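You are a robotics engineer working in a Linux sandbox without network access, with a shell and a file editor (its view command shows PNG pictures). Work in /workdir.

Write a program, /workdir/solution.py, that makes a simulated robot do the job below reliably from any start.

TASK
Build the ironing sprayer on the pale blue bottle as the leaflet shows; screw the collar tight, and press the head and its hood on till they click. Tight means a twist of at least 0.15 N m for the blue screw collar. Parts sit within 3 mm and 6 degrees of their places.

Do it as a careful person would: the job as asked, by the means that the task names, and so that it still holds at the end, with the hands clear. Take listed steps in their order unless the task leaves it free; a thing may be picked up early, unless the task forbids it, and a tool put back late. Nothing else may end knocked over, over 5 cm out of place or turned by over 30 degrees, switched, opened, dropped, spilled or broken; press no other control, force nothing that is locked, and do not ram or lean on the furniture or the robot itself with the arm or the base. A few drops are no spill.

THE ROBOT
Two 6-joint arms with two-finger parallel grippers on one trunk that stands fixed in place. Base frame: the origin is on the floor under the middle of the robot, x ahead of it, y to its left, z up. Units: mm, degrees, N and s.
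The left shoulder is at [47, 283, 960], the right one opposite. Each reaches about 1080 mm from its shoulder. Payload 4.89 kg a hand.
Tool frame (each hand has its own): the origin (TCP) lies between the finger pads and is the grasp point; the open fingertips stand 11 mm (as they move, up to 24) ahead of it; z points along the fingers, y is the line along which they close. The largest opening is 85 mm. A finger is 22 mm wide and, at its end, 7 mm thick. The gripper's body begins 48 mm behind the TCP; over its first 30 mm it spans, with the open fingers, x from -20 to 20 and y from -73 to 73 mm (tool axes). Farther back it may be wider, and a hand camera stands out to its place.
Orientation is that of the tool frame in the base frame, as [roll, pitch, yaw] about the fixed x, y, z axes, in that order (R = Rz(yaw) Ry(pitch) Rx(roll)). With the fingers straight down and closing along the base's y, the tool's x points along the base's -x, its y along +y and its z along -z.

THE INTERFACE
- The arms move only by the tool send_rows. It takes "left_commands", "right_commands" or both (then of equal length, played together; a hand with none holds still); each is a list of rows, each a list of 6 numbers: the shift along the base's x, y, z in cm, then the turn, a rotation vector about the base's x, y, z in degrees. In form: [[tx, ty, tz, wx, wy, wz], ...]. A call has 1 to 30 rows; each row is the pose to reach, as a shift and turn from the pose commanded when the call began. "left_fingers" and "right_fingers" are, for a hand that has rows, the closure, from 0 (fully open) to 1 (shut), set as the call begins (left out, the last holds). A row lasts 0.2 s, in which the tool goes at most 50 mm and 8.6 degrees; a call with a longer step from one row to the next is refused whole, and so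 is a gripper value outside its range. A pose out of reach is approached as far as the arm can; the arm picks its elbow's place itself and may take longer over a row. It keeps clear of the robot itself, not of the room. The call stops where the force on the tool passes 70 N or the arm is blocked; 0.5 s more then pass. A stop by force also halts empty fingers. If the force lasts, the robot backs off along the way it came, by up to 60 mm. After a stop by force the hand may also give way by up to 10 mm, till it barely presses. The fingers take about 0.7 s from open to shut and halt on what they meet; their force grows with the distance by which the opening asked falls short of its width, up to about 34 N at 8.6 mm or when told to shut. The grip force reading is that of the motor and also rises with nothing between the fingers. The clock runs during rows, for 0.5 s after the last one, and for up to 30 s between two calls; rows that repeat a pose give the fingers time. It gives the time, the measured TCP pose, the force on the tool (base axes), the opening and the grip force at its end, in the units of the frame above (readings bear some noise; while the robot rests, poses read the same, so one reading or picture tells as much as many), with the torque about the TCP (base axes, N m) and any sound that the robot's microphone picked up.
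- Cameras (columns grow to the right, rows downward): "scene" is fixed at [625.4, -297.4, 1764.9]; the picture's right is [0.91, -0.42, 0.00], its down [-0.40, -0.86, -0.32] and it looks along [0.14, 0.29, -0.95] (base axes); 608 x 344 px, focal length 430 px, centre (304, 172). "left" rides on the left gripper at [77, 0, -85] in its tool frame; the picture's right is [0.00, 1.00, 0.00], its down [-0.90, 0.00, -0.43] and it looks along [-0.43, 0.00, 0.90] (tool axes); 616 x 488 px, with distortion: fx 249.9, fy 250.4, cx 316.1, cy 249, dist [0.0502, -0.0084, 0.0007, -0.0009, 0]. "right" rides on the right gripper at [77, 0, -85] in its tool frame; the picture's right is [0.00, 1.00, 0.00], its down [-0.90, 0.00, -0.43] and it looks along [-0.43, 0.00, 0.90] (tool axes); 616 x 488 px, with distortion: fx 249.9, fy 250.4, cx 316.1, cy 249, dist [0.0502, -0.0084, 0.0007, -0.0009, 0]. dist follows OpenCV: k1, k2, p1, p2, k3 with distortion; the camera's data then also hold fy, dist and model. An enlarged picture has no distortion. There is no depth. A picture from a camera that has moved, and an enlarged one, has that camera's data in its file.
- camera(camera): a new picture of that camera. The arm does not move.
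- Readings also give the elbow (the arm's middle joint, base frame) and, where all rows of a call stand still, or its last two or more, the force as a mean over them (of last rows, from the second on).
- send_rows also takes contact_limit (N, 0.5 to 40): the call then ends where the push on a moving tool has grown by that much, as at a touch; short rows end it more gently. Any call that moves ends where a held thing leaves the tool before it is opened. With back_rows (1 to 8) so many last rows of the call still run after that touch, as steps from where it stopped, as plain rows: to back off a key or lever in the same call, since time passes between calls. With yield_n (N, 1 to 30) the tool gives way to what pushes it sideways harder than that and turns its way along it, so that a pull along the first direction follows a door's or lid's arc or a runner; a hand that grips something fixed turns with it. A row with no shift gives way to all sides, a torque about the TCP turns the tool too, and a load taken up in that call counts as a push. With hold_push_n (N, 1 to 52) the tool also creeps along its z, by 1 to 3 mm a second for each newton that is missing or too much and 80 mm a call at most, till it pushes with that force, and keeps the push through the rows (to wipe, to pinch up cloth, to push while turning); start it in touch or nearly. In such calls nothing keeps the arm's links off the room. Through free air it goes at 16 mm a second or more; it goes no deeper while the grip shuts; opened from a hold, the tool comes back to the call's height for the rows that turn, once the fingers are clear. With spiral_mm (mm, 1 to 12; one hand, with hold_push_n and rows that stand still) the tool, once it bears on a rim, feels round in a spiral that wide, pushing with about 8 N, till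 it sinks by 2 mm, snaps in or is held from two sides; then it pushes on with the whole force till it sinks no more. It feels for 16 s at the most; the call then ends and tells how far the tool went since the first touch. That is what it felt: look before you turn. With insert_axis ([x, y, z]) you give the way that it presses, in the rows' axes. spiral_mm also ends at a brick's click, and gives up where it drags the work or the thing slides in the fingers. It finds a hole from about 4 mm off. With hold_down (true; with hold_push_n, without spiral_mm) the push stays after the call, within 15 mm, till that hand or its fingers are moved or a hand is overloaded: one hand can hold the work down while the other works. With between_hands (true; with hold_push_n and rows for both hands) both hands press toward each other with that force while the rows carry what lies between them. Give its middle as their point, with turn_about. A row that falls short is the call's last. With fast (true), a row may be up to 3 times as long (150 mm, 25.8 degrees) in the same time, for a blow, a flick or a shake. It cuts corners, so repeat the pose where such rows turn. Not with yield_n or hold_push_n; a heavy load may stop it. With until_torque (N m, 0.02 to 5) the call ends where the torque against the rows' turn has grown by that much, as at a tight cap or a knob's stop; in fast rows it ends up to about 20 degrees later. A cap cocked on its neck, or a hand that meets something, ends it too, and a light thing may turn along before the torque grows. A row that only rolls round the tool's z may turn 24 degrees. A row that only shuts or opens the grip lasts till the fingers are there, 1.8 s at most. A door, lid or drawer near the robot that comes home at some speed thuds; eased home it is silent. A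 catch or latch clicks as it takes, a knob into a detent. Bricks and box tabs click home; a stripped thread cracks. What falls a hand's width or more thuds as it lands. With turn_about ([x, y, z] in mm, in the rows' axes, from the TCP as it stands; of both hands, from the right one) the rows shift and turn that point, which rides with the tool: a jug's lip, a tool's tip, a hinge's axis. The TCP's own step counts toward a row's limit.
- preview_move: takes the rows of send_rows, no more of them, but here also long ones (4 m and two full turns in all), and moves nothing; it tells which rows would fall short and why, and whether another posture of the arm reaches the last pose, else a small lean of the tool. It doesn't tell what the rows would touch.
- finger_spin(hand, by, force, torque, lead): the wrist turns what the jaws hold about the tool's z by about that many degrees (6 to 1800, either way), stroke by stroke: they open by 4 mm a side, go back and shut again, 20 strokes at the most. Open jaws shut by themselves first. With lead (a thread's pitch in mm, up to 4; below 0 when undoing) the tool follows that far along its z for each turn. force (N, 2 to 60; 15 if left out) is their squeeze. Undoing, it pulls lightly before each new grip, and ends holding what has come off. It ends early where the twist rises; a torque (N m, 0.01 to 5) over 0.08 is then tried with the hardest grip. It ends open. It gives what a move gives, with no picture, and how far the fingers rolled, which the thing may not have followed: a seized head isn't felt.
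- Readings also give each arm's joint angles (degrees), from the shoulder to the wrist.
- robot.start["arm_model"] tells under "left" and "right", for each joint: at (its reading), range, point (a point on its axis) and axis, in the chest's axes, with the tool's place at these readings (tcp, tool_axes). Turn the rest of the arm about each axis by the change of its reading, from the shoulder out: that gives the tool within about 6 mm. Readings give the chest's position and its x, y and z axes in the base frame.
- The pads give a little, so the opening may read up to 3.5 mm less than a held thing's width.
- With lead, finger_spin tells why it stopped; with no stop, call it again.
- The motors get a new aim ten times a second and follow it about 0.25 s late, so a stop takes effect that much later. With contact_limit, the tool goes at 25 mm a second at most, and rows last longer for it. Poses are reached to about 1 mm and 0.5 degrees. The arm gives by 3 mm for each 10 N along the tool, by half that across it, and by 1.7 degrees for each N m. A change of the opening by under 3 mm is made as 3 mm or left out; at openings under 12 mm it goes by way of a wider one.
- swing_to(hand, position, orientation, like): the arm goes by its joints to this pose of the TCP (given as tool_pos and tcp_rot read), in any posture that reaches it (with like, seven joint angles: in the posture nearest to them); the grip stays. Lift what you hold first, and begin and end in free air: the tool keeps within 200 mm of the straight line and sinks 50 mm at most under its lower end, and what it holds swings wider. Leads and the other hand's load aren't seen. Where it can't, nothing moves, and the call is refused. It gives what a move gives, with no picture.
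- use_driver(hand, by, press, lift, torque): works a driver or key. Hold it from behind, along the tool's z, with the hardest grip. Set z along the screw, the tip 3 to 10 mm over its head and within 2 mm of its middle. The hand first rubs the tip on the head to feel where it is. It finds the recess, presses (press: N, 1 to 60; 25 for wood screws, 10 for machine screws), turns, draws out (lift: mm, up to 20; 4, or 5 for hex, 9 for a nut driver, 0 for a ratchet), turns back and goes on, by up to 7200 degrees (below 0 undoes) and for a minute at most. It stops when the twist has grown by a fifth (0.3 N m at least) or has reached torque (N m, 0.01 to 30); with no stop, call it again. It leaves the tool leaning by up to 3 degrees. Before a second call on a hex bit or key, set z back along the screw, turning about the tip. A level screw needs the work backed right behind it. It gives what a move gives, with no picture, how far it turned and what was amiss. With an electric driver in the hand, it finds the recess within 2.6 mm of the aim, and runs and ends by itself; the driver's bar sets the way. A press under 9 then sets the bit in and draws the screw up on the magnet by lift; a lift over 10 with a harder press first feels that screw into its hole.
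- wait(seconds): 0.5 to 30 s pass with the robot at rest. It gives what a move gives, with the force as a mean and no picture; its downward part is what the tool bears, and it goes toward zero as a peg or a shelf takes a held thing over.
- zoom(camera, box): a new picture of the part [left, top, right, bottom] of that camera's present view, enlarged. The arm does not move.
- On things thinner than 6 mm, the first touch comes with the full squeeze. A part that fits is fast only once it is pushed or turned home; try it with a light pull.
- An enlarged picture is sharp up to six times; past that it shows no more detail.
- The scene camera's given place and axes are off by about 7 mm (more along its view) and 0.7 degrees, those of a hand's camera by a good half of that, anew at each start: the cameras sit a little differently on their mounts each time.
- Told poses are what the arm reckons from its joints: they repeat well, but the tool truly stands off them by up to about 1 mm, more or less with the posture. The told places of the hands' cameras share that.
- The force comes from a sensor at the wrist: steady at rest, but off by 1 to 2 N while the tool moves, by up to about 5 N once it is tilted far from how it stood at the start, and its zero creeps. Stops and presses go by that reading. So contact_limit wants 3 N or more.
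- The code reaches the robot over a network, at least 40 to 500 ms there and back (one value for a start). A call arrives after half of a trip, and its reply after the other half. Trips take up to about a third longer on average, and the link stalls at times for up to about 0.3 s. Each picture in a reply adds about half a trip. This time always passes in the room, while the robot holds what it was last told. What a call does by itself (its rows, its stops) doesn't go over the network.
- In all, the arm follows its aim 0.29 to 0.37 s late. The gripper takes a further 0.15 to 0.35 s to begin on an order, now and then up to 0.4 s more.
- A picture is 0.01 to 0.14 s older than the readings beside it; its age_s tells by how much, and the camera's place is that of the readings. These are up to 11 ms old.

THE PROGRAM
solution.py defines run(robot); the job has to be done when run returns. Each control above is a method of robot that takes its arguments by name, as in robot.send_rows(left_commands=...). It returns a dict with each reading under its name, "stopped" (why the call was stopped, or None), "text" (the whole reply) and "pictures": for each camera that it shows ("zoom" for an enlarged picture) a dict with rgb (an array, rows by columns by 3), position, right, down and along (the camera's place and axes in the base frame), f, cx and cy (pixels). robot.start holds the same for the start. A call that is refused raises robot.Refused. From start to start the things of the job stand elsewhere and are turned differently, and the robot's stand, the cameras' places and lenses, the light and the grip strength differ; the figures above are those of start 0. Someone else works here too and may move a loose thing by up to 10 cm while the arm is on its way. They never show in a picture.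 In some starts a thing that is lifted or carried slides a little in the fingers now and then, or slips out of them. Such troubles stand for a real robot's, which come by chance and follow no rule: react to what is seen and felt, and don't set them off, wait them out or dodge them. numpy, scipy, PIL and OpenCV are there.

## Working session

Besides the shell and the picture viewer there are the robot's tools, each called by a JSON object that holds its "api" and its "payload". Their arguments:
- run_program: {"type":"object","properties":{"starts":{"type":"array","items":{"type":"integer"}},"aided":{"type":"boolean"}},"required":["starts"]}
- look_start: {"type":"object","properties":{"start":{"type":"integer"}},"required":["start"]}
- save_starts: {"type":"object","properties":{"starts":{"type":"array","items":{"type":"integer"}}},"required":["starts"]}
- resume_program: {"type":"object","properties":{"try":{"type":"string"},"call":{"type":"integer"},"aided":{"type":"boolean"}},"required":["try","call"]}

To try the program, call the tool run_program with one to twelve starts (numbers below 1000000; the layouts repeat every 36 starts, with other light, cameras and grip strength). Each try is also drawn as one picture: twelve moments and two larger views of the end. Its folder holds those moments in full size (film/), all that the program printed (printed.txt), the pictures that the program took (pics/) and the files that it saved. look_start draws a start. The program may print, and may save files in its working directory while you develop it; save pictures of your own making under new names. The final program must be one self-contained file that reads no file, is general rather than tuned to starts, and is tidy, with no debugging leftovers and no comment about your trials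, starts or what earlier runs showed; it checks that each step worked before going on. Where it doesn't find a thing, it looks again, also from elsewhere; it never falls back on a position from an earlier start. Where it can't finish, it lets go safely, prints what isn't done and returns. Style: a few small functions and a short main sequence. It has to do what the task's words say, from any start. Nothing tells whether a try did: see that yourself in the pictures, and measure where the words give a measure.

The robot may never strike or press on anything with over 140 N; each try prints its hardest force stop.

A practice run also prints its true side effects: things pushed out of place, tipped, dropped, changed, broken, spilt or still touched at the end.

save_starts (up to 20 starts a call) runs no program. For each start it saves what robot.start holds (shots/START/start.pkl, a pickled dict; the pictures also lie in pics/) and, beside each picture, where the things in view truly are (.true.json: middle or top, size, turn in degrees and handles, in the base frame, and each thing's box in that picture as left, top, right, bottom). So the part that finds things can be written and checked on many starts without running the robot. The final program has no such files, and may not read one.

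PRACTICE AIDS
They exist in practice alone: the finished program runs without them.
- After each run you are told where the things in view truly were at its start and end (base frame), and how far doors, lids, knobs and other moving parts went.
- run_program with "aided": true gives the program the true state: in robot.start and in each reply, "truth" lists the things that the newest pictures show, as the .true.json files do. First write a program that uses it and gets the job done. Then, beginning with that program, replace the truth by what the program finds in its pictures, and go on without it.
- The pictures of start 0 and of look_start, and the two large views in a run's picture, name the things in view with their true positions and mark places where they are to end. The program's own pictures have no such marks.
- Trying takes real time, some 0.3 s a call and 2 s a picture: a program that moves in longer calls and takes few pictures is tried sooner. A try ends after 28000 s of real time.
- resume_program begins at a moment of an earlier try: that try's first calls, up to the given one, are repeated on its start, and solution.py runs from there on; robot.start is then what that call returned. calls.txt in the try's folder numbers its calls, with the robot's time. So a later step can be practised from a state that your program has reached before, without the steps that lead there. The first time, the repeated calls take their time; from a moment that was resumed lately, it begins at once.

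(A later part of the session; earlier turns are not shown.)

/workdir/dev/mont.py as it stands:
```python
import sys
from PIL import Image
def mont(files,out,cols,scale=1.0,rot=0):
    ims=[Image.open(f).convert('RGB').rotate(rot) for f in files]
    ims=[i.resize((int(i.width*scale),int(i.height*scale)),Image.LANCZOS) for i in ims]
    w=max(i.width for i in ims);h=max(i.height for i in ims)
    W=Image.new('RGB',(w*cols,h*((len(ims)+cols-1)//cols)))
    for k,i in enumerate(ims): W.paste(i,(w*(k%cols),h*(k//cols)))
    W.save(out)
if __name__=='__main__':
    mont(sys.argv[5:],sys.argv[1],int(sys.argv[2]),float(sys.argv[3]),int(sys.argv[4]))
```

{"api": "run_program", "payload": {"starts": [8,12,24,13,3,29], "aided": true}}

```text
start 8: the program ran to its end; ended at 825 s after 425 calls; force stops 0; side effects: none; picture: runs/039_start8/film.png
truly, at the start (base frame, mm): black neck seal middle [815.0, 160.0, 774.0], turned -90.0 degrees; white pump barrel middle [737.0, 156.0, 788.0], turned 72.0 degrees; long dip tube middle [815.0, 290.0, 802.0], turned -90.0 degrees; steel return spring middle [884.0, 24.0, 774.0], turned -95.0 degrees; green pump piston middle [866.0, 126.0, 785.0], turned -57.0 degrees; yellow guide bush middle [815.0, -60.0, 774.0], turned -90.0 degrees; blue trigger middle [925.0, -69.0, 806.0], turned -90.0 degrees; red spray nozzle middle [925.0, -155.0, 784.0], turned -90.0 degrees; blue screw collar middle [846.0, -144.0, 773.0], turned 103.0 degrees; white spray head middle [815.0, -209.0, 789.0], turned -90.0 degrees; blue head hood middle [896.0, -297.0, 773.0], turned 32.0 degrees
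truly, at the end (base frame, mm): black neck seal middle [935.0, 50.0, 885.0], turned -44.0 degrees; white pump barrel middle [935.0, 50.0, 867.0], turned 80.0 degrees; long dip tube middle [935.0, 50.0, 813.0], turned -98.0 degrees; steel return spring middle [935.0, 50.0, 865.0], turned -73.0 degrees; green pump piston middle [935.0, 50.0, 900.0], turned -55.0 degrees; yellow guide bush middle [935.0, 50.0, 892.0], turned -94.0 degrees; blue trigger middle [925.0, -69.0, 806.0], turned -90.0 degrees; red spray nozzle middle [925.0, -155.0, 784.0], turned -90.0 degrees; blue screw collar middle [770.0, -130.0, 773.0], turned -42.0 degrees; white spray head middle [815.0, -209.0, 789.0], turned -90.0 degrees; blue head hood middle [896.0, -297.0, 773.0], turned 32.0 degrees
truly, parts that move: top left built-in cupboard drawer slides from 0 (shut) to 353 (open) mm: 0 at the start, 0 to 0 on the way, 0 at the end; left built-in cupboard door turns from 0 (shut) to 108 (open) degrees: 0 at the start, 0 to 0 on the way, 0 at the end
Trouble: the collar is not where it was seen
Trouble: the collar does not go in
Trouble: the collar does not go in
Trouble: the collar does not go in
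Trouble: the collar does not go in
Trouble: the collar does not go in
Trouble: the collar does not go in
Not done: put on the collar; screw the collar tight; press on the head; slide on the trigger; slide on the nozzle; press on the hood; set the head straight

start 12: the program ran to its end; ended at 1769 s after 793 calls; force stops 0; side effects: none; picture: runs/039_start12/film.png
truly, at the start (base frame, mm): black neck seal middle [765.0, 260.0, 774.0], turned -90.0 degrees; white pump barrel middle [730.0, 200.0, 788.0], turned 1.0 degrees; long dip tube middle [765.0, 390.0, 802.0], turned -90.0 degrees; steel return spring middle [831.0, 212.0, 774.0], turned 132.0 degrees; green pump piston middle [787.0, 114.0, 785.0], turned -145.0 degrees; yellow guide bush middle [765.0, 40.0, 774.0], turned -90.0 degrees; blue trigger middle [875.0, 31.0, 806.0], turned -90.0 degrees; red spray nozzle middle [875.0, -55.0, 784.0], turned -90.0 degrees; blue screw collar middle [747.0, -9.0, 773.0], turned 159.0 degrees; white spray head middle [765.0, -109.0, 789.0], turned -90.0 degrees; blue head hood middle [836.0, -190.0, 773.0], turned -154.0 degrees
truly, at the end (base frame, mm): black neck seal middle [885.0, 150.0, 885.0], turned -67.0 degrees; white pump barrel middle [885.0, 150.0, 867.0], turned 7.0 degrees; long dip tube middle [885.0, 150.0, 813.0], turned -112.0 degrees; green pump piston middle [885.0, 151.0, 900.0], turned -154.0 degrees; yellow guide bush middle [885.0, 150.0, 892.0], turned -98.0 degrees; blue trigger middle [903.0, 170.0, 911.0], turned -132.0 degrees; red spray nozzle middle [911.0, 177.0, 931.0], turned -132.0 degrees; blue screw collar middle [885.0, 150.0, 888.0], turned 148.0 degrees; white spray head middle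 [894.0, 159.0, 927.0], turned -132.0 degrees; blue head hood middle [731.0, -43.0, 774.0], turned 131.0 degrees
truly, parts that move: top left built-in cupboard drawer slides from 0 (shut) to 353 (open) mm: 0 at the start, 0 to 0 on the way, 0 at the end; left built-in cupboard door turns from 0 (shut) to 108 (open) degrees: 0 at the start, 0 to 0 on the way, 0 at the end
Trouble: the hood is not where it was seen
Trouble: the part is not in the fingers as it should be
Trouble: the part is not in the fingers as it should be
Trouble: the part is not in the fingers as it should be
Trouble: the part is not in the fingers as it should be
Trouble: the part is not in the fingers as it should be
Trouble: the part is not in the fingers as it should be
Not done: press on the hood; set the head straight

start 24: the program ran to its end; ended at 1389 s after 737 calls; force stops 0; side effects: none; picture: runs/039_start24/film.png
truly, at the start (base frame, mm): black neck seal middle [665.0, 110.0, 774.0], turned -90.0 degrees; white pump barrel middle [632.0, 23.0, 788.0], turned -18.0 degrees; long dip tube middle [665.0, 240.0, 802.0], turned -90.0 degrees; steel return spring middle [812.0, 83.0, 774.0], turned -15.0 degrees; green pump piston middle [765.0, 149.0, 785.0], turned -145.0 degrees; yellow guide bush middle [665.0, -110.0, 774.0], turned -90.0 degrees; blue trigger middle [775.0, -119.0, 806.0], turned -90.0 degrees; red spray nozzle middle [775.0, -205.0, 784.0], turned -90.0 degrees; blue screw collar middle [708.0, -345.0, 773.0], turned 175.0 degrees; white spray head middle [665.0, -259.0, 789.0], turned -90.0 degrees; blue head hood middle [657.0, -154.0, 773.0], turned -175.0 degrees; pale blue sprayer bottle middle [785.0, 0.0, 824.0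], turned -90.0 degrees
truly, at the end (base frame, mm): black neck seal middle [785.0, 0.0, 885.0], turned -91.0 degrees; white pump barrel middle [785.0, 0.0, 867.0], turned -31.0 degrees; long dip tube middle [785.0, 0.0, 813.0], turned -106.0 degrees; steel return spring middle [785.0, 0.0, 865.0], turned -9.0 degrees; green pump piston middle [785.0, 1.0, 900.0], turned -152.0 degrees; yellow guide bush middle [785.0, 0.0, 892.0], turned -115.0 degrees; blue trigger middle [786.0, 27.0, 910.0], turned -91.0 degrees; red spray nozzle middle [786.0, 38.0, 929.0], turned -91.0 degrees; blue screw collar middle [785.0, 0.0, 888.0], turned -178.0 degrees; white spray head middle [786.0, 13.0, 926.0], turned -91.0 degrees; blue head hood middle [785.0, -2.0, 934.0], turned -91.0 degrees
truly, parts that move: top left built-in cupboard drawer slides from 0 (shut) to 353 (open) mm: 0 at the start, 0 to 0 on the way, 0 at the end; left built-in cupboard door turns from 0 (shut) to 108 (open) degrees: 0 at the start, 0 to 0 on the way, 0 at the end; right built-in cupboard door turns from 0 (shut) to 108 (open) degrees: 0 at the start, 0 to 0 on the way, 0 at the end
Trouble: the dip tube does not go in
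Trouble: the dip tube does not go in
Trouble: the dip tube does not go in
Trouble: the part is not in the fingers as it should be
The sprayer is built.

start 13: the program ran to its end; ended at 1094 s after 616 calls; force stops 0; side effects: none; picture: runs/039_start13/film.png
truly, at the start (base frame, mm): black neck seal middle [715.0, 260.0, 774.0], turned -90.0 degrees; white pump barrel middle [672.0, 204.0, 788.0], turned 68.0 degrees; long dip tube middle [715.0, 390.0, 802.0], turned -90.0 degrees; steel valve ball middle [820.0, 270.0, 782.0], turned -90.0 degrees; steel return spring middle [847.0, 297.0, 774.0], turned -54.0 degrees; green pump piston middle [768.0, 280.0, 785.0], turned 178.0 degrees; yellow guide bush middle [715.0, 40.0, 774.0], turned -90.0 degrees; blue trigger middle [825.0, 31.0, 806.0], turned -90.0 degrees; red spray nozzle middle [825.0, -55.0, 784.0], turned -90.0 degrees; blue screw collar middle [768.0, -40.0, 773.0], turned 156.0 degrees; white spray head middle [715.0, -109.0, 789.0], turned -90.0 degrees; blue head hood middle [763.0, -153.0, 773.0], turned 108.0 degrees; pale blue sprayer bottle middle [835.0, 150.0, 824.0], turned -90.0 degrees; sprayer work board middle [790.0, 150.0, 794.0], turned -90.0 degrees
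truly, at the end (base frame, mm): black neck seal middle [835.0, 150.0, 885.0], turned -77.0 degrees; white pump barrel middle [835.0, 150.0, 867.0], turned 74.0 degrees; long dip tube middle [835.0, 151.0, 813.0], turned -109.0 degrees; steel valve ball middle [835.0, 151.0, 854.0], turned -14.0 degrees; steel return spring middle [835.0, 151.0, 865.0], turned -61.0 degrees; green pump piston middle [835.0, 151.0, 900.0], turned -166.0 degrees; yellow guide bush middle [835.0, 150.0, 892.0], turned -104.0 degrees; blue trigger middle [835.0, 177.0, 911.0], turned -91.0 degrees; red spray nozzle middle [835.0, 187.0, 931.0], turned -91.0 degrees; blue screw collar middle [835.0, 150.0, 888.0], turned 148.0 degrees; white spray head middle [835.0, 162.0, 927.0], turned -91.0 degrees; blue head hood middle [835.0, 147.0, 934.0], turned -91.0 degrees
truly, parts that move: top left built-in cupboard drawer slides from 0 (shut) to 353 (open) mm: 0 at the start, 0 to 0 on the way, 0 at the end; left built-in cupboard door turns from 0 (shut) to 108 (open) degrees: 0 at the start, 0 to 0 on the way, 0 at the end
Trouble: the spring is not where it was seen
The sprayer is built.

start 3: the program ran to its end; ended at 1603 s after 824 calls; force stops 0; side effects: none; picture: runs/039_start3/film.png
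truly, at the start (base frame, mm): black neck seal middle [765.0, 210.0, 774.0], turned -90.0 degrees; white pump barrel middle [688.0, 61.0, 788.0], turned -46.0 degrees; long dip tube middle [765.0, 340.0, 802.0], turned -90.0 degrees; steel return spring middle [794.0, 39.0, 774.0], turned 154.0 degrees; green pump piston middle [838.0, 225.0, 785.0], turned -23.0 degrees; yellow guide bush middle [765.0, -10.0, 774.0], turned -90.0 degrees; blue trigger middle [875.0, -19.0, 806.0], turned -90.0 degrees; red spray nozzle middle [875.0, -105.0, 784.0], turned -90.0 degrees; blue screw collar middle [806.0, -76.0, 773.0], turned -134.0 degrees; white spray head middle [765.0, -159.0, 789.0], turned -90.0 degrees; blue head hood middle [822.0, -155.0, 773.0], turned 132.0 degrees
truly, at the end (base frame, mm): black neck seal middle [885.0, 100.0, 885.0], turned -93.0 degrees; white pump barrel middle [885.0, 100.0, 867.0], turned -60.0 degrees; long dip tube middle [885.0, 100.0, 813.0], turned -89.0 degrees; steel return spring middle [886.0, 100.0, 865.0], turned 142.0 degrees; green pump piston middle [885.0, 101.0, 900.0], turned 30.0 degrees; yellow guide bush middle [885.0, 100.0, 892.0], turned -107.0 degrees; blue trigger middle [885.0, 127.0, 912.0], turned -91.0 degrees; red spray nozzle middle [886.0, 136.0, 931.0], turned -91.0 degrees; blue screw collar middle [885.0, 100.0, 888.0], turned -162.0 degrees; white spray head middle [885.0, 112.0, 927.0], turned -91.0 degrees; blue head hood middle [885.0, 96.0, 934.0], turned -91.0 degrees
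truly, parts that move: top left built-in cupboard drawer slides from 0 (shut) to 353 (open) mm: 0 at the start, 0 to 0 on the way, 0 at the end; left built-in cupboard door turns from 0 (shut) to 108 (open) degrees: 0 at the start, 0 to 0 on the way, 0 at the end
Trouble: stopped in row 9 (left hand): the held thing left the tool; the commanded pose is now the measured one
Trouble: the trigger is not seen in its place
Trouble: stopped in row 7 (right hand): the held thing left the tool; the commanded pose is now the measured one
The sprayer is built.

start 29: the program ran to its end; ended at 1422 s after 633 calls; force stops 0; side effects: none; picture: runs/039_start29/film.png
truly, at the start (base frame, mm): black neck seal middle [815.0, 110.0, 774.0], turned -90.0 degrees; white pump barrel middle [752.0, -138.0, 788.0], turned 77.0 degrees; long dip tube middle [815.0, 240.0, 802.0], turned -90.0 degrees; steel return spring middle [901.0, -53.0, 774.0], turned -150.0 degrees; green pump piston middle [864.0, 36.0, 785.0], turned 79.0 degrees; yellow guide bush middle [815.0, -110.0, 774.0], turned -90.0 degrees; blue trigger middle [925.0, -119.0, 806.0], turned -90.0 degrees; red spray nozzle middle [925.0, -205.0, 784.0], turned -90.0 degrees; blue screw collar middle [815.0, -180.0, 773.0], turned -90.0 degrees; white spray head middle [815.0, -259.0, 789.0], turned -90.0 degrees; blue head hood middle [881.0, -218.0, 773.0], turned 96.0 degrees
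truly, at the end (base frame, mm): black neck seal middle [934.0, 0.0, 885.0], turned -90.0 degrees; white pump barrel middle [934.0, 0.0, 867.0], turned 73.0 degrees; long dip tube middle [934.0, 0.0, 813.0], turned -99.0 degrees; green pump piston middle [934.0, 0.0, 900.0], turned 132.0 degrees; yellow guide bush middle [934.0, 0.0, 892.0], turned -91.0 degrees; blue trigger middle [935.0, 26.0, 911.0], turned -91.0 degrees; red spray nozzle middle [935.0, 36.0, 930.0], turned -91.0 degrees; blue screw collar middle [935.0, 0.0, 888.0], turned -126.0 degrees; white spray head middle [935.0, 12.0, 927.0], turned -91.0 degrees; blue head hood middle [935.0, -4.0, 934.0], turned -91.0 degrees
truly, parts that move: top left built-in cupboard drawer slides from 0 (shut) to 353 (open) mm: 0 at the start, 0 to 0 on the way, 0 at the end; left built-in cupboard door turns from 0 (shut) to 108 (open) degrees: 0 at the start, 0 to 0 on the way, 0 at the end
The sprayer is built.
```

```bash
cd /workdir; grep -h BORE runs/039*/log.txt | sort | awk '{$1="";print}' | cut -c1-90; echo; awk '/== lower_in collar/{f=1} f' runs/039_start8/log.txt | cut -c1-190 | head -32
```

```text
 ball [125.96 122.95 110.53] [34.47 32.42 27.45] g-r=0.02 g=1.00
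 ball [72.75 71.53 67.1 ] [16.71 15.32 12.84] g-r=0.03 g=0.95
 ball [74.42 74.03 67.31] [17.69 16.65 13.49] g-r=0.02 g=0.94
 ball [77.34 75.25 69.79] [18.71 16.98 14.38] g-r=0.02 g=0.95
 ball [82.76 79.31 69.15] [20.24 17.82 13.75] g-r=0.03 g=0.97
 ball [95.22 86.67 73.08] [24.58 20.64 15.35] g-r=0.02 g=0.96
 dip tube [15.54 14.27 10.92] [17.9 16.96 13.83] g-r=-0.01 g=-0.08
 dip tube [15.55 14.02 11.07] [17.98 16.39 13.87] g-r=-0.00 g=-0.07
 dip tube [15.7 13.77 11.38] [19.48 17.62 14.85] g-r=-0.01 g=-0.11
 dip tube [19.45 17.2 12.57] [21.89 19.71 15.05] g-r=-0.01 g=-0.07
 dip tube [19.49 15.86 10.63] [22.49 18.6 13.7 ] g-r=-0.00 g=-0.07
 dip tube [34.84 31.73 26.36] [39.48 36.96 31.44] g-r=-0.02 g=-0.10
 spring [125.34 122.39 110.9 ] [125.88 123.34 112.3 ] g-r=-0.00 g=-0.01
 spring [57.3 55.52 52.18] [58.33 56.95 53.42] g-r=-0.01 g=-0.02
 spring [62.96 61.49 57.16] [63.65 62.2 57.94] g-r=-0.00 g=-0.01
 spring [69.69 71.83 65.18] [67.09 68.41 61.94] g-r=0.01 g=0.04
 spring [71.78 69.43 60.52] [73.07 70.73 61.9 ] g-r=-0.00 g=-0.01
 spring [79.47 72.11 60.32] [77.72 70.17 58.81] g-r=0.00 g=0.02

== lower_in collar c266 566s
  survey 10 right c270 collar:0.91x1[-89, -195] head:1.28x1 trigger:1.23x1 nozzle:1.46x1 hood:0.94x2[-39, -347]
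  take collar right [0] w=35.8 yaw=102 lean=35 room=8
  f029_COLLAR take c273: [ 844.03 -145.39  762.65] d=[-2.48 -0.72  0.  ] up=[0. 0.] yaw=-78.0 s=0.04
!! lower_in c273: the collar is not where it was seen
== stand_back c273 579s
== lower_in collar c279 586s
  survey 11 right c281 collar:0.91x6[-46, -114] head:1.29x1 trigger:1.21x1 nozzle:1.44x1 hood:0.94x2[-39, -347]
  inspect collar n=6 [888.3  -63.59 783.28] up=[ 0.01 -0.   -1.  ] yaw=-0 s=0.79
   T blue screw collar [888.0, -64.0, 773.0] 105.0 0 [762.0, 783.0]
== reposition collar c285 601s
  take collar right [] w=36.0 yaw=12 lean=44 room=8
  f031_COLLAR take c288: [888.47 -63.82 783.1 ] d=[ 0.16 -0.23 -0.18] up=[ 0.33 -0.19] yaw=12.0 s=0.82
  survey 12 right c305 collar:0.93x4[-153, -183] head:1.27x1 trigger:1.21x1 nozzle:1.46x1 hood:0.94x4[-39, -347]
  inspect collar n=3 [ 782.36 -131.9   779.56] up=[-1.   -0.   -0.01] yaw=-217 s=0.82
   T blue screw collar [774.0, -126.0, 779.0] 54.0 90 [757.0, 801.0]
  take collar right [1] w=35.8 yaw=-37 lean=45 room=8
  f033_COLLAR take c313: [ 782.62 -132.64  779.46] d=[ 0.26 -0.74 -0.1 ] up=[-45.96  34.21] yaw=154.8 s=0.78
  f034_COLLAR take c313: [ 782.75 -132.6   779.42] d=[-0.03 -1.31 -0.14] up=[-46.15  33.96] yaw=140.5 s=0.76
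  f035_COLLAR take c313: [ 782.79 -132.66  779.41] d=[ 0.9  -0.18 -0.15] up=[-46.09  34.03] yaw=151.8 s=0.75
  f036_COLLAR take c313: [ 784.   -132.13  779.28] d=[ 0.84 -1.48 -0.28] up=[-49.25  29.24] yaw=-30.7 s=0.51
  f037_COLLAR take c313: [ 782.01 -134.03  779.38] d=[ 0.62 -1.   -0.18] up=[-41.81  39.15] yaw=-43.1 s=0.49
  f038_grp find_axis c328: [935.21  49.55 887.15] d=[ 0.07 -0.39  0.  ] up=[0. 0.] yaw=-0.0 s=0.69
  f039_grp measure_held c330: d=[ 0.31 -0.07 -0.06] r=[-0.19  0.61 -0.17] s=0.74
  [335 send_rows t=623.4] stopped in row 14 (right hand): contact
!! lower_in c335: the collar does not go in
== stand_back c335 696s
== lower_in collar c340 741s
  f040_grp find_axis c345: [934.78  49.74 887.15] d=[-0.37 -0.2   0.  ] up=[0. 0.] yaw=-0.0 s=0.69
  f041_grp measure_held c347: d=[-0.45  0.02 -4.23] r=[-0.    1.51 -0.01] s=0.52
  f042_grp measure_held c347: d=[-0.12  0.01 -3.76] r=[0.09 1.82 0.07] s=0.66
  [350 send_rows t=657.8] stopped in row 13 (right hand): contact
```

```bash
cd /workdir && awk '/== press_hood/{f=1} f' runs/039_start12/log.txt | grep -v "   T\|HEAD\|heading" | cut -c1-190 | head -36; echo;  awk '/== lower_in dip/{f=1} /== lower_in ball/{f=0} f' runs/039_start24/log.txt | cut -c1-170 | head -50
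```

```text
== press_hood hood c535 1286s
  survey 14 right c545 hood:0.89x2[-48, -342]
  inspect hood n=2 [ 834.71 -189.33  762.49] up=[0. 0. 1.] yaw=26 s=0.63
  take hood right [0] w=25.0 yaw=-154 lean=45 room=8
  f071_HOOD take c553: [ 829.36 -192.31  762.49] d=[-5.35 -2.99  0.  ] up=[0. 0.] yaw=26.2 s=0.16
  f072_HOOD take c553: [ 830.09 -194.24  762.49] d=[-4.59 -4.98  0.  ] up=[0. 0.] yaw=30.3 s=0.18
  f073_HOOD take c553: [ 829.21 -191.37  762.49] d=[-5.53 -1.98  0.  ] up=[0. 0.] yaw=21.8 s=0.15
  f074_HOOD take c553: [ 828.77 -193.    762.49] d=[-5.87 -3.79  0.  ] up=[0. 0.] yaw=35.9 s=0.17
  f075_HOOD take c553: [ 831.43 -191.48  762.49] d=[-3.34 -2.03  0.  ] up=[0. 0.] yaw=17.4 s=0.10
!! press_hood c553: the hood is not where it was seen
== stand_back c553 1355s
== press_hood hood c560 1373s
== handle_head c565 1385s
  survey 15 right c588 hood:0.92x8[30, -336]
  inspect hood n=8 [ 913.61 -182.89  783.69] up=[-0.01 -0.   -1.  ] yaw=-156 s=0.77
== reposition hood c592 1463s
  take hood right [] w=41.4 yaw=-66 lean=35 room=8
  f079_HOOD take c596: [ 913.83 -182.55  783.83] d=[0.22 0.34 0.14] up=[-0.71  0.31] yaw=23.2 s=0.86
!! reposition c605: the part is not in the fingers as it should be
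!! press_hood c605: the part is not in the fingers as it should be
== stand_back c605 1486s
== press_hood hood c612 1503s
  survey 16 right c620 hood:0.92x8[30, -335]
  inspect hood n=8 [ 913.7  -182.52  783.7 ] up=[-0.01 -0.   -1.  ] yaw=-156 s=0.74
== reposition hood c624 1537s
  take hood right [] w=41.4 yaw=-66 lean=35 room=8
  f082_HOOD take c628: [ 913.74 -182.09  783.55] d=[ 0.04  0.43 -0.15] up=[-0.5   0.27] yaw=23.0 s=0.81
  f083_HOOD take c628: [ 913.82 -182.06  783.68] d=[ 0.15  0.4  -0.01] up=[-0.65  0.24] yaw=23.5 s=0.83
  f084_HOOD take c628: [ 913.82 -182.17  783.52] d=[ 0.09  0.42 -0.18] up=[-0.73  0.28] yaw=22.9 s=0.84
  f085_HOOD take c628: [ 914.33 -181.73  784.24] d=[0.7  0.65 0.54] up=[-0.57 -0.18] yaw=27.9 s=0.62
  f086_HOOD take c628: [ 913.49 -182.33  783.89] d=[-0.26  0.34  0.19] up=[-0.05 -0.13] yaw=20.4 s=0.65
!! reposition c637: the part is not in the fingers as it should be
!! press_hood c637: the part is not in the fingers as it should be
== stand_back c637 1562s
== press_hood hood c644 1580s
  survey 17 right c652 hood:0.93x8[28, -336]

== lower_in dip tube c100 311s
  survey 5 left c104 dip tube:1.10x1 ball:0.78x2 spring:0.91x1[25, 83] piston:0.91x1[-21, 148]
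  take dip tube left [0] w=13.1 yaw=156 lean=35 room=8
  f009_TUBE take c108: [664.79 239.58 762.92] d=[-0.38 -0.26  0.  ] up=[0. 0.] yaw=-24.1 s=0.99
  f010_grp find_axis c121: [784.23   0.48 887.42] d=[-0.55  0.83  0.  ] up=[0. 0.] yaw=-0.1 s=0.91
  f011_grp measure_held c123: d=[-0.04  0.08 -0.53] r=[-0.   -0.48 -0.03] s=0.72
  [128 send_rows t=230.9] stopped in row 21 (left hand): contact
!! lower_in c128: the dip tube does not go in
== stand_back c128 360s
== lower_in dip tube c133 376s
  f012_grp find_axis c138: [784.56   0.02 887.42] d=[-0.21  0.37  0.  ] up=[0. 0.] yaw=-0.1 s=0.91
  f013_grp measure_held c140: d=[-2.09 -0.03 -0.75] r=[-0.01  0.05  0.  ] s=0.64
  [145 send_rows t=268.4] stopped in row 22 (left hand): contact
!! lower_in c145: the dip tube does not go in
== stand_back c145 405s
== lower_in dip tube c150 421s
  f014_grp find_axis c155: [785.73  -1.12 887.42] d=[ 0.95 -0.77  0.  ] up=[0. 0.] yaw=-0.1 s=0.92
  f015_grp measure_held c157: d=[-0.29 -0.04  0.21] r=[-0.02 -0.11  0.01] s=0.63
  [162 send_rows t=305.7] stopped in row 21 (left hand): contact
!! lower_in c162: the dip tube does not go in
== stand_back c162 451s
== lower_in dip tube c167 469s
  f016_grp find_axis c172: [785.97  -1.33 887.42] d=[ 1.19 -0.97  0.  ] up=[0. 0.] yaw=-0.1 s=0.91
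  f017_grp measure_held c174: d=[-0.22  0.03 -0.54] r=[-0.02  0.31 -0.03] s=0.57
  f018_grp measure_held c174: d=[ 0.26  0.05 -1.03] r=[-0.04 -1.24 -0.05] s=0.81
  BORE dip tube [34.84 31.73 26.36] [39.48 36.96 31.44] g-r=-0.02 g=-0.10
  f019_BARREL seen_in_barrel c186: [785.63  -1.37 841.42] d=[ 0.86 -1.02  0.  ] up=[0. 0.] yaw=-0.1 s=0.95
```

```bash
cd /workdir && awk '$1>=124&&$1<=129||$1>=144&&$1<=145||$1>=177&&$1<=181' runs/039_start24/trace.txt | cut -c1-200; echo; awk '$1>=597&&$1<=606' runs/039_start12/trace.txt | cut -c1-200; echo; grep -B6 -A8 "not in the fingers" runs/039_start24/log.txt | cut -c1-170 | head -30
```

```text
124 move<line_up left n=3 [778.3, 5.7, 995.7] [-179.8, -35.5, -35.3] F=[0.1, 0.2, 1.1] T=[0.05, 0.06, -0.02] w=12.8 g=19.0
125 move<settle left n=2 [778.3, 5.9, 989.2] [-179.8, -35.4, -35.3] F=[0.4, 0.2, 1.7] T=[0.08, 0.14, -0.03] w=12.8 g=18.9
126 settle<line_up left n=2 [778.3, 5.8, 990.3] [-179.8, -35.5, -35.3] F=[0.3, 0.2, 2.0] T=[0.1, 0.14, -0.02] w=12.8 g=18.8
127 settle<line_up left n=2 [777.1, 5.1, 989.3] [179.7, -35.7, -35.0] F=[0.6, 0.1, 1.4] T=[0.08, 0.13, -0.03] w=12.8 g=19.2
128 move<glide left n=22 [777.4, 5.1, 937.4] [179.7, -35.7, -35.0] F=[0.8, -0.5, 3.0] T=[0.16, 0.15, 0.01] w=12.8 g=18.7
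129 open_to<release right n=2 [712.9, -128.6, 1013.5] [-179.9, 41.8, -120.1] F=[0.5, -1.0, 1.4] T=[-0.13, 0.12, 0.1] w=85.1 g=0.0
144 settle<line_up left n=2 [778.7, 3.1, 990.1] [179.9, -35.6, -35.0] F=[0.8, 0.2, 2.0] T=[0.09, 0.2, -0.05] w=12.8 g=18.1
145 move<glide left n=22 [778.6, 3.4, 936.6] [179.9, -35.6, -35.0] F=[0.1, 0.1, 2.8] T=[0.07, 0.03, 0.01] w=12.8 g=17.4
177 settle<line_up left n=2 [781.8, 2.0, 989.8] [-180.0, -31.9, -35.0] F=[0.3, -0.2, 1.7] T=[0.13, 0.1, 0.01] w=12.8 g=18.5
178 settle<line_up left n=2 [782.9, 1.9, 990.8] [180.0, -31.9, -35.5] F=[0.4, -0.1, 1.2] T=[0.08, 0.09, 0.01] w=12.8 g=18.0
179 move<glide left n=22 [782.6, 1.7, 927.1] [180.0, -31.9, -35.5] F=[0.7, 0.3, 1.4] T=[0.05, 0.13, -0.03] w=12.8 g=17.8
180 move<glide left n=3 [782.5, 1.8, 921.4] [180.0, -31.9, -35.5] F=[0.5, 0.4, 1.5] T=[0.04, 0.1, -0.03] w=12.8 g=18.1
181 open_to<release left n=2 [782.5, 1.7, 921.5] [-179.5, -31.7, -35.8] F=[0.8, 0.0, 1.4] T=[0.08, 0.13, -0.03] w=24.0 g=0.2

597 open_to<take right n=2 [907.6, -173.0, 832.2] [-179.5, 34.9, 114.4] F=[0.7, 1.4, 0.2] T=[-0.15, 0.07, -0.01] w=50.4 g=0.1
598 move<settle right n=2 [907.6, -173.0, 820.4] [-179.1, 34.6, 114.0] F=[0.3, 0.7, 0.0] T=[-0.09, 0.0, 0.03] w=50.4 g=0.1
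599 settle<take right n=2 [908.2, -172.0, 820.4] [-179.6, 34.2, 113.2] F=[0.0, 1.3, -0.5] T=[-0.21, -0.06, 0.03] w=50.4 g=0.1
600 settle<take right n=2 [909.0, -172.3, 820.4] [-179.6, 34.7, 113.6] F=[1.5, 1.2, -1.1] T=[-0.22, 0.1, -0.08] w=50.4 g=0.1
601 move<glide right n=12 [908.8, -173.0, 789.7] [-179.5, 34.7, 113.6] F=[1.1, 1.3, -0.2] T=[-0.16, 0.09, -0.05] w=50.4 g=0.0
602 move<settle right n=2 [908.0, -172.4, 790.0] [-179.6, 34.7, 113.6] F=[0.8, 0.9, -0.4] T=[-0.15, 0.05, -0.01] w=50.4 g=0.0
603 settle<take right n=2 [908.0, -172.5, 789.8] [-179.1, 34.3, 113.8] F=[0.8, 1.2, -0.7] T=[-0.21, 0.03, -0.01] w=50.4 g=0.0
604 settle<take right n=2 [908.9, -172.8, 791.1] [-179.1, 34.3, 113.8] F=[0.6, 0.9, -0.8] T=[-0.2, 0.03, -0.02] w=50.4 g=0.1
605 open_to<take right n=2 [908.8, -172.7, 791.3] [-179.5, 34.8, 113.6] F=[0.9, 0.3, 1.6] T=[-0.22, 0.07, 0.0] w=38.9 g=21.0
606 open_to<release left n=2 [459.5, 349.7, 1110.5] [-179.8, 15.0, 140.1] F=[1.2, -1.0, 0.0] T=[0.12, 0.14, -0.01] w=85.1 g=0.0

  survey 14 right c620 hood:0.95x2[-129, -154]
  inspect hood n=2 [ 657.59 -153.91  762.92] up=[0. 0. 1.] yaw=5 s=0.71
   T blue head hood [657.0, -154.0, 773.0] -175.0 0 [762.0, 785.0]
== reposition hood c624 1569s
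  take hood right [] w=41.4 yaw=95 lean=0 room=8
  f085_HOOD take c627: [ 657.28 -154.2   762.92] d=[-0.31 -0.28  0.  ] up=[0. 0.] yaw=5.3 s=0.99
!! reposition c632: the part is not in the fingers as it should be
!! press_hood c632: the part is not in the fingers as it should be
== stand_back c632 1587s
== press_hood hood c638 1604s
  heading 89.0
  HEAD c643 [0.25 1.39 0.86] nod=1.5 roll=-0.6 yaw=88.7 slack {'trigger': -0.1, 'nozzle': -0.4} [0.84, 0.85, 0.87, 0.95, 0.84]
   T blue trigger [786.0, 27.0, 911.0] -91.0 1 [883.0, 939.0]
   T red spray nozzle [786.0, 37.0, 930.0] -91.0 1 [922.0, 939.0]
   T white spray head [785.0, 13.0, 927.0] -91.0 1 [912.0, 941.0]
   T blue head hood [656.0, -154.0, 773.0] -175.0 0 [762.0, 785.0]
```

```bash
cd /workdir && grep -B7 -A16 "^!! \(lower_in\|slide_on\|press_h\)" runs/039_start3/log.txt | grep -v "heading" | cut -c1-185 | head -80
```

```text
  BORE spring [57.3  55.52 52.18] [58.33 56.95 53.42] g-r=-0.01 g=-0.02
  f021_BARREL seen_in_barrel c201: [886.48  99.59 841.31] d=[ 1.14 -0.49  0.  ] up=[0. 0.] yaw=-0.0 s=0.96
== lower_in piston c201 460s
  survey 8 left c205 piston:0.93x1[-47, 123]
  take piston left [0] w=7.2 yaw=156 lean=35 room=8
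  f022_PISTON take c209: [838.42 225.24 762.81] d=[0.45 2.   0.  ] up=[0. 0.] yaw=-24.0 s=0.77
  [216 send_rows t=405.9] heard: thud | stopped in row 9 (left hand): the held thing left the tool; the commanded pose is now the measured one
!! lower_in c216: stopped in row 9 (left hand): the held thing left the tool; the commanded pose is now the measured one
== stand_back c216 486s
== lower_in piston c223 496s
  survey 9 left c225 piston:0.85x1[-36, 49]
  take piston left [0] w=7.2 yaw=144 lean=35 room=5
  f023_PISTON take c229: [849.76 151.22 762.81] d=[0.47 1.66 0.  ] up=[0. 0.] yaw=-36.0 s=0.74
  f024_grp find_axis c243: [886.16  99.93 887.31] d=[ 0.83 -0.15  0.  ] up=[0. 0.] yaw=-0.0 s=0.89
  f025_grp measure_held c245: d=[-0.53  0.45  0.91] r=[0.37 0.2  0.23] s=0.71
  f026_PISTON seen_on_neck c252: [885.59 100.17 877.5 ] d=[ 0.26  0.09 -0.31] up=[ 0.61 -0.68] yaw=-0.0 s=0.62
== lower_in bush c252 536s
  survey 10 right c256 bush:1.43x1 collar:0.92x1[-79, -177] head:1.30x1 trigger:1.27x1 nozzle:1.46x1 hood:0.94x2[-64, -255]
  take bush right [0] w=27.8 yaw=-138 lean=35 room=8
  f027_BUSH take c260: [765.4   -9.8  770.81] d=[0.15 0.03 0.  ] up=[0. 0.] yaw=42.0 s=0.94
  f028_grp find_axis c274: [886.61  99.36 887.31] d=[ 1.28 -0.72  0.  ] up=[0. 0.] yaw=-0.0 s=0.91
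  f029_grp measure_held c276: d=[-0.76 -0.02 -0.31] r=[0.03 1.66 0.03] s=0.96
  f030_BUSH seen_on_neck c285: [886.4   99.63 888.21] d=[ 1.06 -0.45 -0.1 ] up=[ 0.29 -0.34] yaw=-0.0 s=0.75
== lower_in collar c285 596s
--
  lean -1.12
  HEAD c540 [ 0.48 -0.67  0.65] nod=1.8 roll=0.1 yaw=49.0 slack {'trigger': 0.0} [0.81, 0.86, 0.86, 0.86]
  f064_grp measure_held c542: d=[-0.47  0.05  0.59] r=[ 0.03 -0.22 -0.04] s=0.79
  offset [12.85 -0.2   0.11]
  lean -11.92
!! measure_head c547: the trigger is not seen in its place
!! offset_on_head c547: the trigger is not seen in its place
!! slide_on c548: the trigger is not seen in its place
== stand_back c548 1292s
== slide_on trigger c553 1324s
  HEAD c558 [-1.34 -0.12  2.  ] nod=9.0 roll=0.6 yaw=48.3 slack {} [0.29, 0.26, 0.34, 0.23, 0.25, 0.19, 0.27, 0.2, 0.29, 0.2, 0.32, 0.31, 0.22, 0.29, 0.34, 0.24, 0.24, 0.22, 0.21, 0.24,
== handle_head c558 1352s
  HEAD c576 [1.13 0.85 0.5 ] nod=2.7 roll=-1.1 yaw=46.1 slack {} [0.79, 0.78, 0.78]
   T blue trigger [905.0, 121.0, 910.0] -134.0 3 [882.0, 938.0]
   T red spray nozzle [833.0, 93.0, 1065.0] 72.0 65 [1053.0, 1077.0]
   T white spray head [894.0, 110.0, 926.0] -134.0 3 [911.0, 941.0]
   T blue head hood [822.0, -155.0, 773.0] 132.0 0 [762.0, 785.0]
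   T pale blue sprayer bottle [885.0, 100.0, 824.0] -90.0 0 [762.0, 887.0]
  survey 15 left c583 
  survey 16 right c586 nozzle:0.91x12[-152, -202] hood:0.94x2[-64, -255]
  survey 17 left c589 
  survey 18 right c592 nozzle:0.91x12[-152, -202] hood:0.93x2[-64, -255]
  survey 19 left c595 
--
  inspect nozzle n=12 [ 732.86 -101.7   781.6 ] up=[-1. -0. -0.] yaw=-106 s=0.86
   T red spray nozzle [733.0, -102.0, 771.0] -102.0 90 [762.0, 781.0]
== reposition nozzle c624 1560s
  take nozzle right [] w=15.6 yaw=-16 lean=45 room=8
  f071_NOZZLE take c628: [ 733.49 -101.82  781.28] d=[ 0.63 -0.12 -0.32] up=[-54.99  16.09] yaw=123.3 s=0.92
  [637 send_rows t=1232.8] stopped in row 7 (right hand): the held thing left the tool; the commanded pose is now the measured one
!! reposition c637: stopped in row 7 (right hand): the held thing left the tool; the commanded pose is now the measured one
!! slide_on c637: stopped in row 7 (right hand): the held thing left the tool; the commanded pose is now the measured one
== stand_back c637 1588s
== slide_on nozzle c644 1598s
  HEAD c649 [0.92 0.89 0.86] nod=2.9 roll=-0.8 yaw=46.1 slack {'trigger': 2.0} [0.84, 0.88, 0.81, 0.83]
   T blue trigger [905.0, 121.0, 910.0] -134.0 3 [882.0, 938.0]
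   T red spray nozzle [737.0, -99.0, 770.0] -87.0 90 [762.0, 778.0]
   T white spray head [894.0, 110.0, 926.0] -134.0 3 [911.0, 941.0]
   T blue head hood [822.0, -155.0, 773.0] 132.0 0 [762.0, 785.0]
   T pale blue sprayer bottle [885.0, 100.0, 824.0] -90.0 0 [762.0, 887.0]
  survey 24 right c652 nozzle:0.93x10[-148, -190] hood:0.94x2[-64, -255]
  inspect nozzle n=7 [ 738.19 -108.91  770.91] up=[0. 0. 1.] yaw=-268 s=0.69
   T red spray nozzle [737.0, -99.0, 770.0] -87.0 90 [762.0, 778.0]
  take nozzle right [0] w=16.0 yaw=-88 lean=45 room=8
  f074_NOZZLE take c660: [ 738.14 -108.4   770.91] d=[-0.05  0.51  0.  ] up=[0. 0.] yaw=92.7 s=1.00
  HEAD c675 [1.48 1.12 1.26] nod=2.8 roll=-0.7 yaw=46.1 slack {'trigger': 2.0} [0.88, 0.86, 0.91, 0.88]
  f076_grp measure_held c677: d=[ 0.36 -0.01 -0.01] r=[ 0.08  0.3  -0.02] s=0.80
```

```bash
cd /workdir && awk '/== slide_on nozzle/{f=1} /== stand_back/{if(f)exit} f' runs/039_start3/log.txt | grep -v "heading\|   T " | cut -c1-150; awk '$1>=528&&$1<=556' runs/039_start3/trace.txt | cut -c1-170; for s in 12 24 13 29 3; do echo S$s; awk '/== slide_on trigger/{f=1} /== press_hood/{f=0} f' runs/039_start$s/log.txt | grep "offset\|lean \|== \|take " | grep -v f0 | sed 's/  */ /g; s/== //; s/ c[0-9]* [0-9]*s//; s/w=16.0.*//' | tr '\n' '|' | cut -c1-900; echo; done
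```

```text
== slide_on nozzle c501 1147s
  HEAD c508 [0.84 1.05 0.81] nod=1.9 roll=-0.0 yaw=48.5 slack {'trigger': -0.1} [0.42, 0.67, 0.9, 0.8, 0.85]
  survey 14 right c511 nozzle:1.39x1 hood:0.94x2[-64, -255]
  take nozzle right [0] w=16.0 yaw=-90 lean=45 room=8
  f058_NOZZLE take c514: [ 875.5  -113.72  784.81] d=[0.34 0.6  0.  ] up=[0. 0.] yaw=89.8 s=1.00
  HEAD c527 [1.53 1.23 0.76] nod=1.9 roll=0.3 yaw=48.6 slack {'trigger': -0.0} [0.86, 0.87, 0.86, 0.85]
  f060_grp measure_held c529: d=[-0.27 -0.2   0.52] r=[-0.17 -0.04  0.15] s=0.80
  offset [-65.43   0.88  34.63]
  lean -0.88
  HEAD c533 [1.63 1.33 0.63] nod=2.0 roll=0.1 yaw=48.4 slack {'trigger': -0.4} [0.84, 0.83, 0.84, 0.8]
  f062_grp measure_held c535: d=[ 0.32 -0.07 -0.4 ] r=[-0.    0.38 -0.02] s=0.78
  offset [20.66 -0.19 -0.03]
  lean -1.12
  HEAD c540 [ 0.48 -0.67  0.65] nod=1.8 roll=0.1 yaw=49.0 slack {'trigger': 0.0} [0.81, 0.86, 0.86, 0.86]
  f064_grp measure_held c542: d=[-0.47  0.05  0.59] r=[ 0.03 -0.22 -0.04] s=0.79
  offset [12.85 -0.2   0.11]
  lean -11.92
!! measure_head c547: the trigger is not seen in its place
!! offset_on_head c547: the trigger is not seen in its place
!! slide_on c548: the trigger is not seen in its place
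530 move<bring_to_head right n=10 [921.7, 139.9, 949.6] [180.0, -43.3, 48.5] F=[0.2, 1.4, -0.7] T=[-0.1, -0.06, 0.03] w=16.1 g=21.6
536 move<settle right n=2 [920.2, 138.3, 949.9] [-179.7, -42.9, 48.3] F=[0.1, 1.1, -0.2] T=[-0.12, -0.02, 0.02] w=16.1 g=20.9
537 move<glide right n=4 [915.1, 132.4, 950.8] [-179.7, -42.9, 48.3] F=[0.6, 1.7, -0.7] T=[-0.05, -0.08, 0.03] w=16.1 g=20.7
543 move<glide right n=6 [907.1, 124.0, 951.2] [-179.7, -42.9, 48.3] F=[1.4, 3.1, 1.1] T=[-0.09, -0.08, 0.0] w=16.1 g=20.5
545 move<glide right n=6 [916.1, 133.6, 950.7] [-179.7, -42.8, 48.3] F=[-0.1, 0.4, -0.9] T=[0.01, -0.11, 0.07] w=16.1 g=20.3
548 move<glide right n=4 [920.2, 139.4, 950.3] [-179.7, -42.9, 48.3] F=[0.0, 0.5, -0.9] T=[-0.01, -0.1, 0.07] w=16.1 g=20.9
549 open_to<release left n=2 [779.0, 207.3, 1010.3] [179.6, 41.8, 133.0] F=[0.3, 0.6, 0.3] T=[-0.04, 0.04, -0.04] w=85.1 g=0.1
550 move<release left n=4 [779.4, 207.3, 1040.3] [179.6, 41.8, 133.0] F=[0.6, 0.4, 0.2] T=[-0.02, 0.08, -0.1] w=85.1 g=0.0
551 move<travel left n=13 [460.3, 349.3, 1110.0] [-179.7, 15.3, 140.1] F=[0.8, -0.1, 0.1] T=[0.03, 0.12, -0.02] w=85.1 g=0.1
552 move<travel right n=22 [570.1, -232.6, 1089.7] [-180.0, 1.0, 179.1] F=[0.2, 0.2, -0.6] T=[-0.01, 0.04, 0.01] w=16.1 g=20.8
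553 move<travel right n=8 [459.7, -349.5, 1108.7] [179.9, 15.0, -140.1] F=[0.2, 0.7, -0.4] T=[-0.07, 0.0, 0.02] w=16.1 g=20.8
554 move<travel right n=19 [827.4, 76.9, 1078.6] [179.8, 19.8, -107.6] F=[-0.6, 0.8, 0.0] T=[-0.12, -0.1, 0.02] w=16.1 g=20.2
555 open_to<watch left n=2 [460.3, 349.7, 1109.9] [-179.7, 15.3, 140.1] F=[0.4, 0.2, 0.2] T=[-0.01, 0.04, -0.01] w=85.1 g=0.1
556 move<travel left n=14 [735.8, 117.7, 1010.8] [179.7, 41.8, 172.0] F=[1.4, 0.4, 0.1] T=[-0.04, 0.17, -0.04] w=85.1 g=0.1
S12
slide_on trigger| take trigger right [2] | offset [-64.88 -0.18 60.29]| lean 0.55| offset [31.69 0.6 -0.5 ]| lean 0.66| offset [21.35 0.01 0.02]| lean 0.67| offset [10.27 -0.05 -0.04]| lean 0.48| offset [ 0.15 0.06 -0.23]|slide_on nozzle| take nozzle right [1] | offset [-64.14 0.07 34.42]| lean 0.2| offset [21.5 -0.5 -0.77]| lean 0.06| offset [12.08 -0.5 0.01]| lean -1.1| offset [ 0.27 -2.09 0.27]|

S24
slide_on trigger| take trigger right [0] | offset [-64.47 -1.16 60.95]| lean 0.45| offset [30.83 -0.77 0.2 ]| lean 0.36| offset [20.92 -0.19 -0.6 ]| lean 0.34| offset [ 9.14 -0.06 -0.43]| lean -5.79| offset [ 8.05 -0.56 -0.33]| lean -6.51| offset [ 8.71 -0.61 -0.21]| lean -1.33| offset [ 2.44 -0.16 -0.21]|slide_on nozzle| take nozzle right [0] | offset [-65.33 0.17 35.37]| lean -0.23| offset [21.32 -0.34 0.49]| lean -2.94| offset [15.43 -0.11 0.77]| lean -0.2| offset [11.21 -0.07 0.81]| lean -1.18| offset [ 0.71 -2.08 0.14]|

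S13
slide_on trigger| take trigger right [2] | offset [-64.96 -0.05 60.73]| lean -0.31| offset [32.09 0.38 0.06]| lean -0.32| offset [20. 0.26 0.19]| lean -0.38| offset [8.72 0.02 0.13]| lean -0.63| offset [ 0.3 0.52 -0. ]|slide_on nozzle| take nozzle right [0] | offset [-64.96 -0.59 35.28]| lean -0.37| offset [21.05 -0.15 0.57]| lean -0.43| offset [11.74 -0.52 0.47]| lean -0.46| offset [0.11 0.3 0.38]|

S29
slide_on trigger| take trigger right [2] | offset [-64.75 -0.17 61.43]| lean 0.06| offset [30.32 -0.92 -0.05]| lean 0.04| offset [20.91 0.04 0.07]| lean 0.07| offset [ 8.38 -0.02 0.01]| lean 0.02| offset [ 0.17 0.01 -0.23]|slide_on nozzle| take nozzle right [0] | offset [-65.22 -0.24 34.19]| lean 0.01| offset [20.8 0.03 -0.13]| lean -0.75| offset [11.21 0.35 0.81]| lean -0.17| offset [-0.04 -0.85 0.2 ]|

S3
slide_on trigger| take trigger right [2] | offset [-65.28 -0. 61.09]| lean -0.53| offset [30.54 0.1 -0.15]| lean -0.56| offset [21.18 -0.17 0.03]| lean -0.53| offset [ 9.27 -0.36 0.04]| lean -0.79| offset [1.09 0.69 0.48]|slide_on nozzle| take nozzle right [0] | offset [-65.43 0.88 34.63]| lean -0.88| offset [20.66 -0.19 -0.03]| lean -1.12| offset [12.85 -0.2 0.11]| lean -11.92|!! offset_on_head c547: the trigger is not seen in its place|stand_back|slide_on trigger|handle_head|find_on_bottle trigger|slide_on nozzle|reposition nozzle| take nozzle right [] w=15.6 yaw=-16 lean=45 room=8|stand_back|slide_on nozzle| take nozzle right [0] | offset [-65.01 0.24 35.08]| lean -0.52| offset [21.4 0.28 0.05]| lean -0.6| offset [10.99 -0.08 -0.08]| lean -1.61| offset [ 1.66 -0.33 0.56]| lean -1.6| offset [0.36 0.73 1.44]|
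```

```bash
cd /workdir/runs/039_start3 && ls f06[3-9]*.jpg; python ../../dev/mont.py /tmp/m.png 1 1.0 0 f063*.jpg f065*.jpg; grep -n "c547\|c558" log.txt | cut -c1-100; ls pics | sed -n '1,3p;$p'
```

```text
f063_grp.jpg
f064_grp.jpg
f065_grp.jpg
f066_grp.jpg
f067_grp.jpg
f068_TRIGGER.jpg
f069_grp.jpg
146:!! measure_head c547: the trigger is not seen in its place
147:!! offset_on_head c547: the trigger is not seen in its place
152:  HEAD c558 [-1.34 -0.12  2.  ] nod=9.0 roll=0.6 yaw=48.3 slack {} [0.29, 0.26, 0.34, 0.23, 0.25
153:== handle_head c558 1352s
000_left.json
000_left.png
000_right.json
887_zoom.png
```

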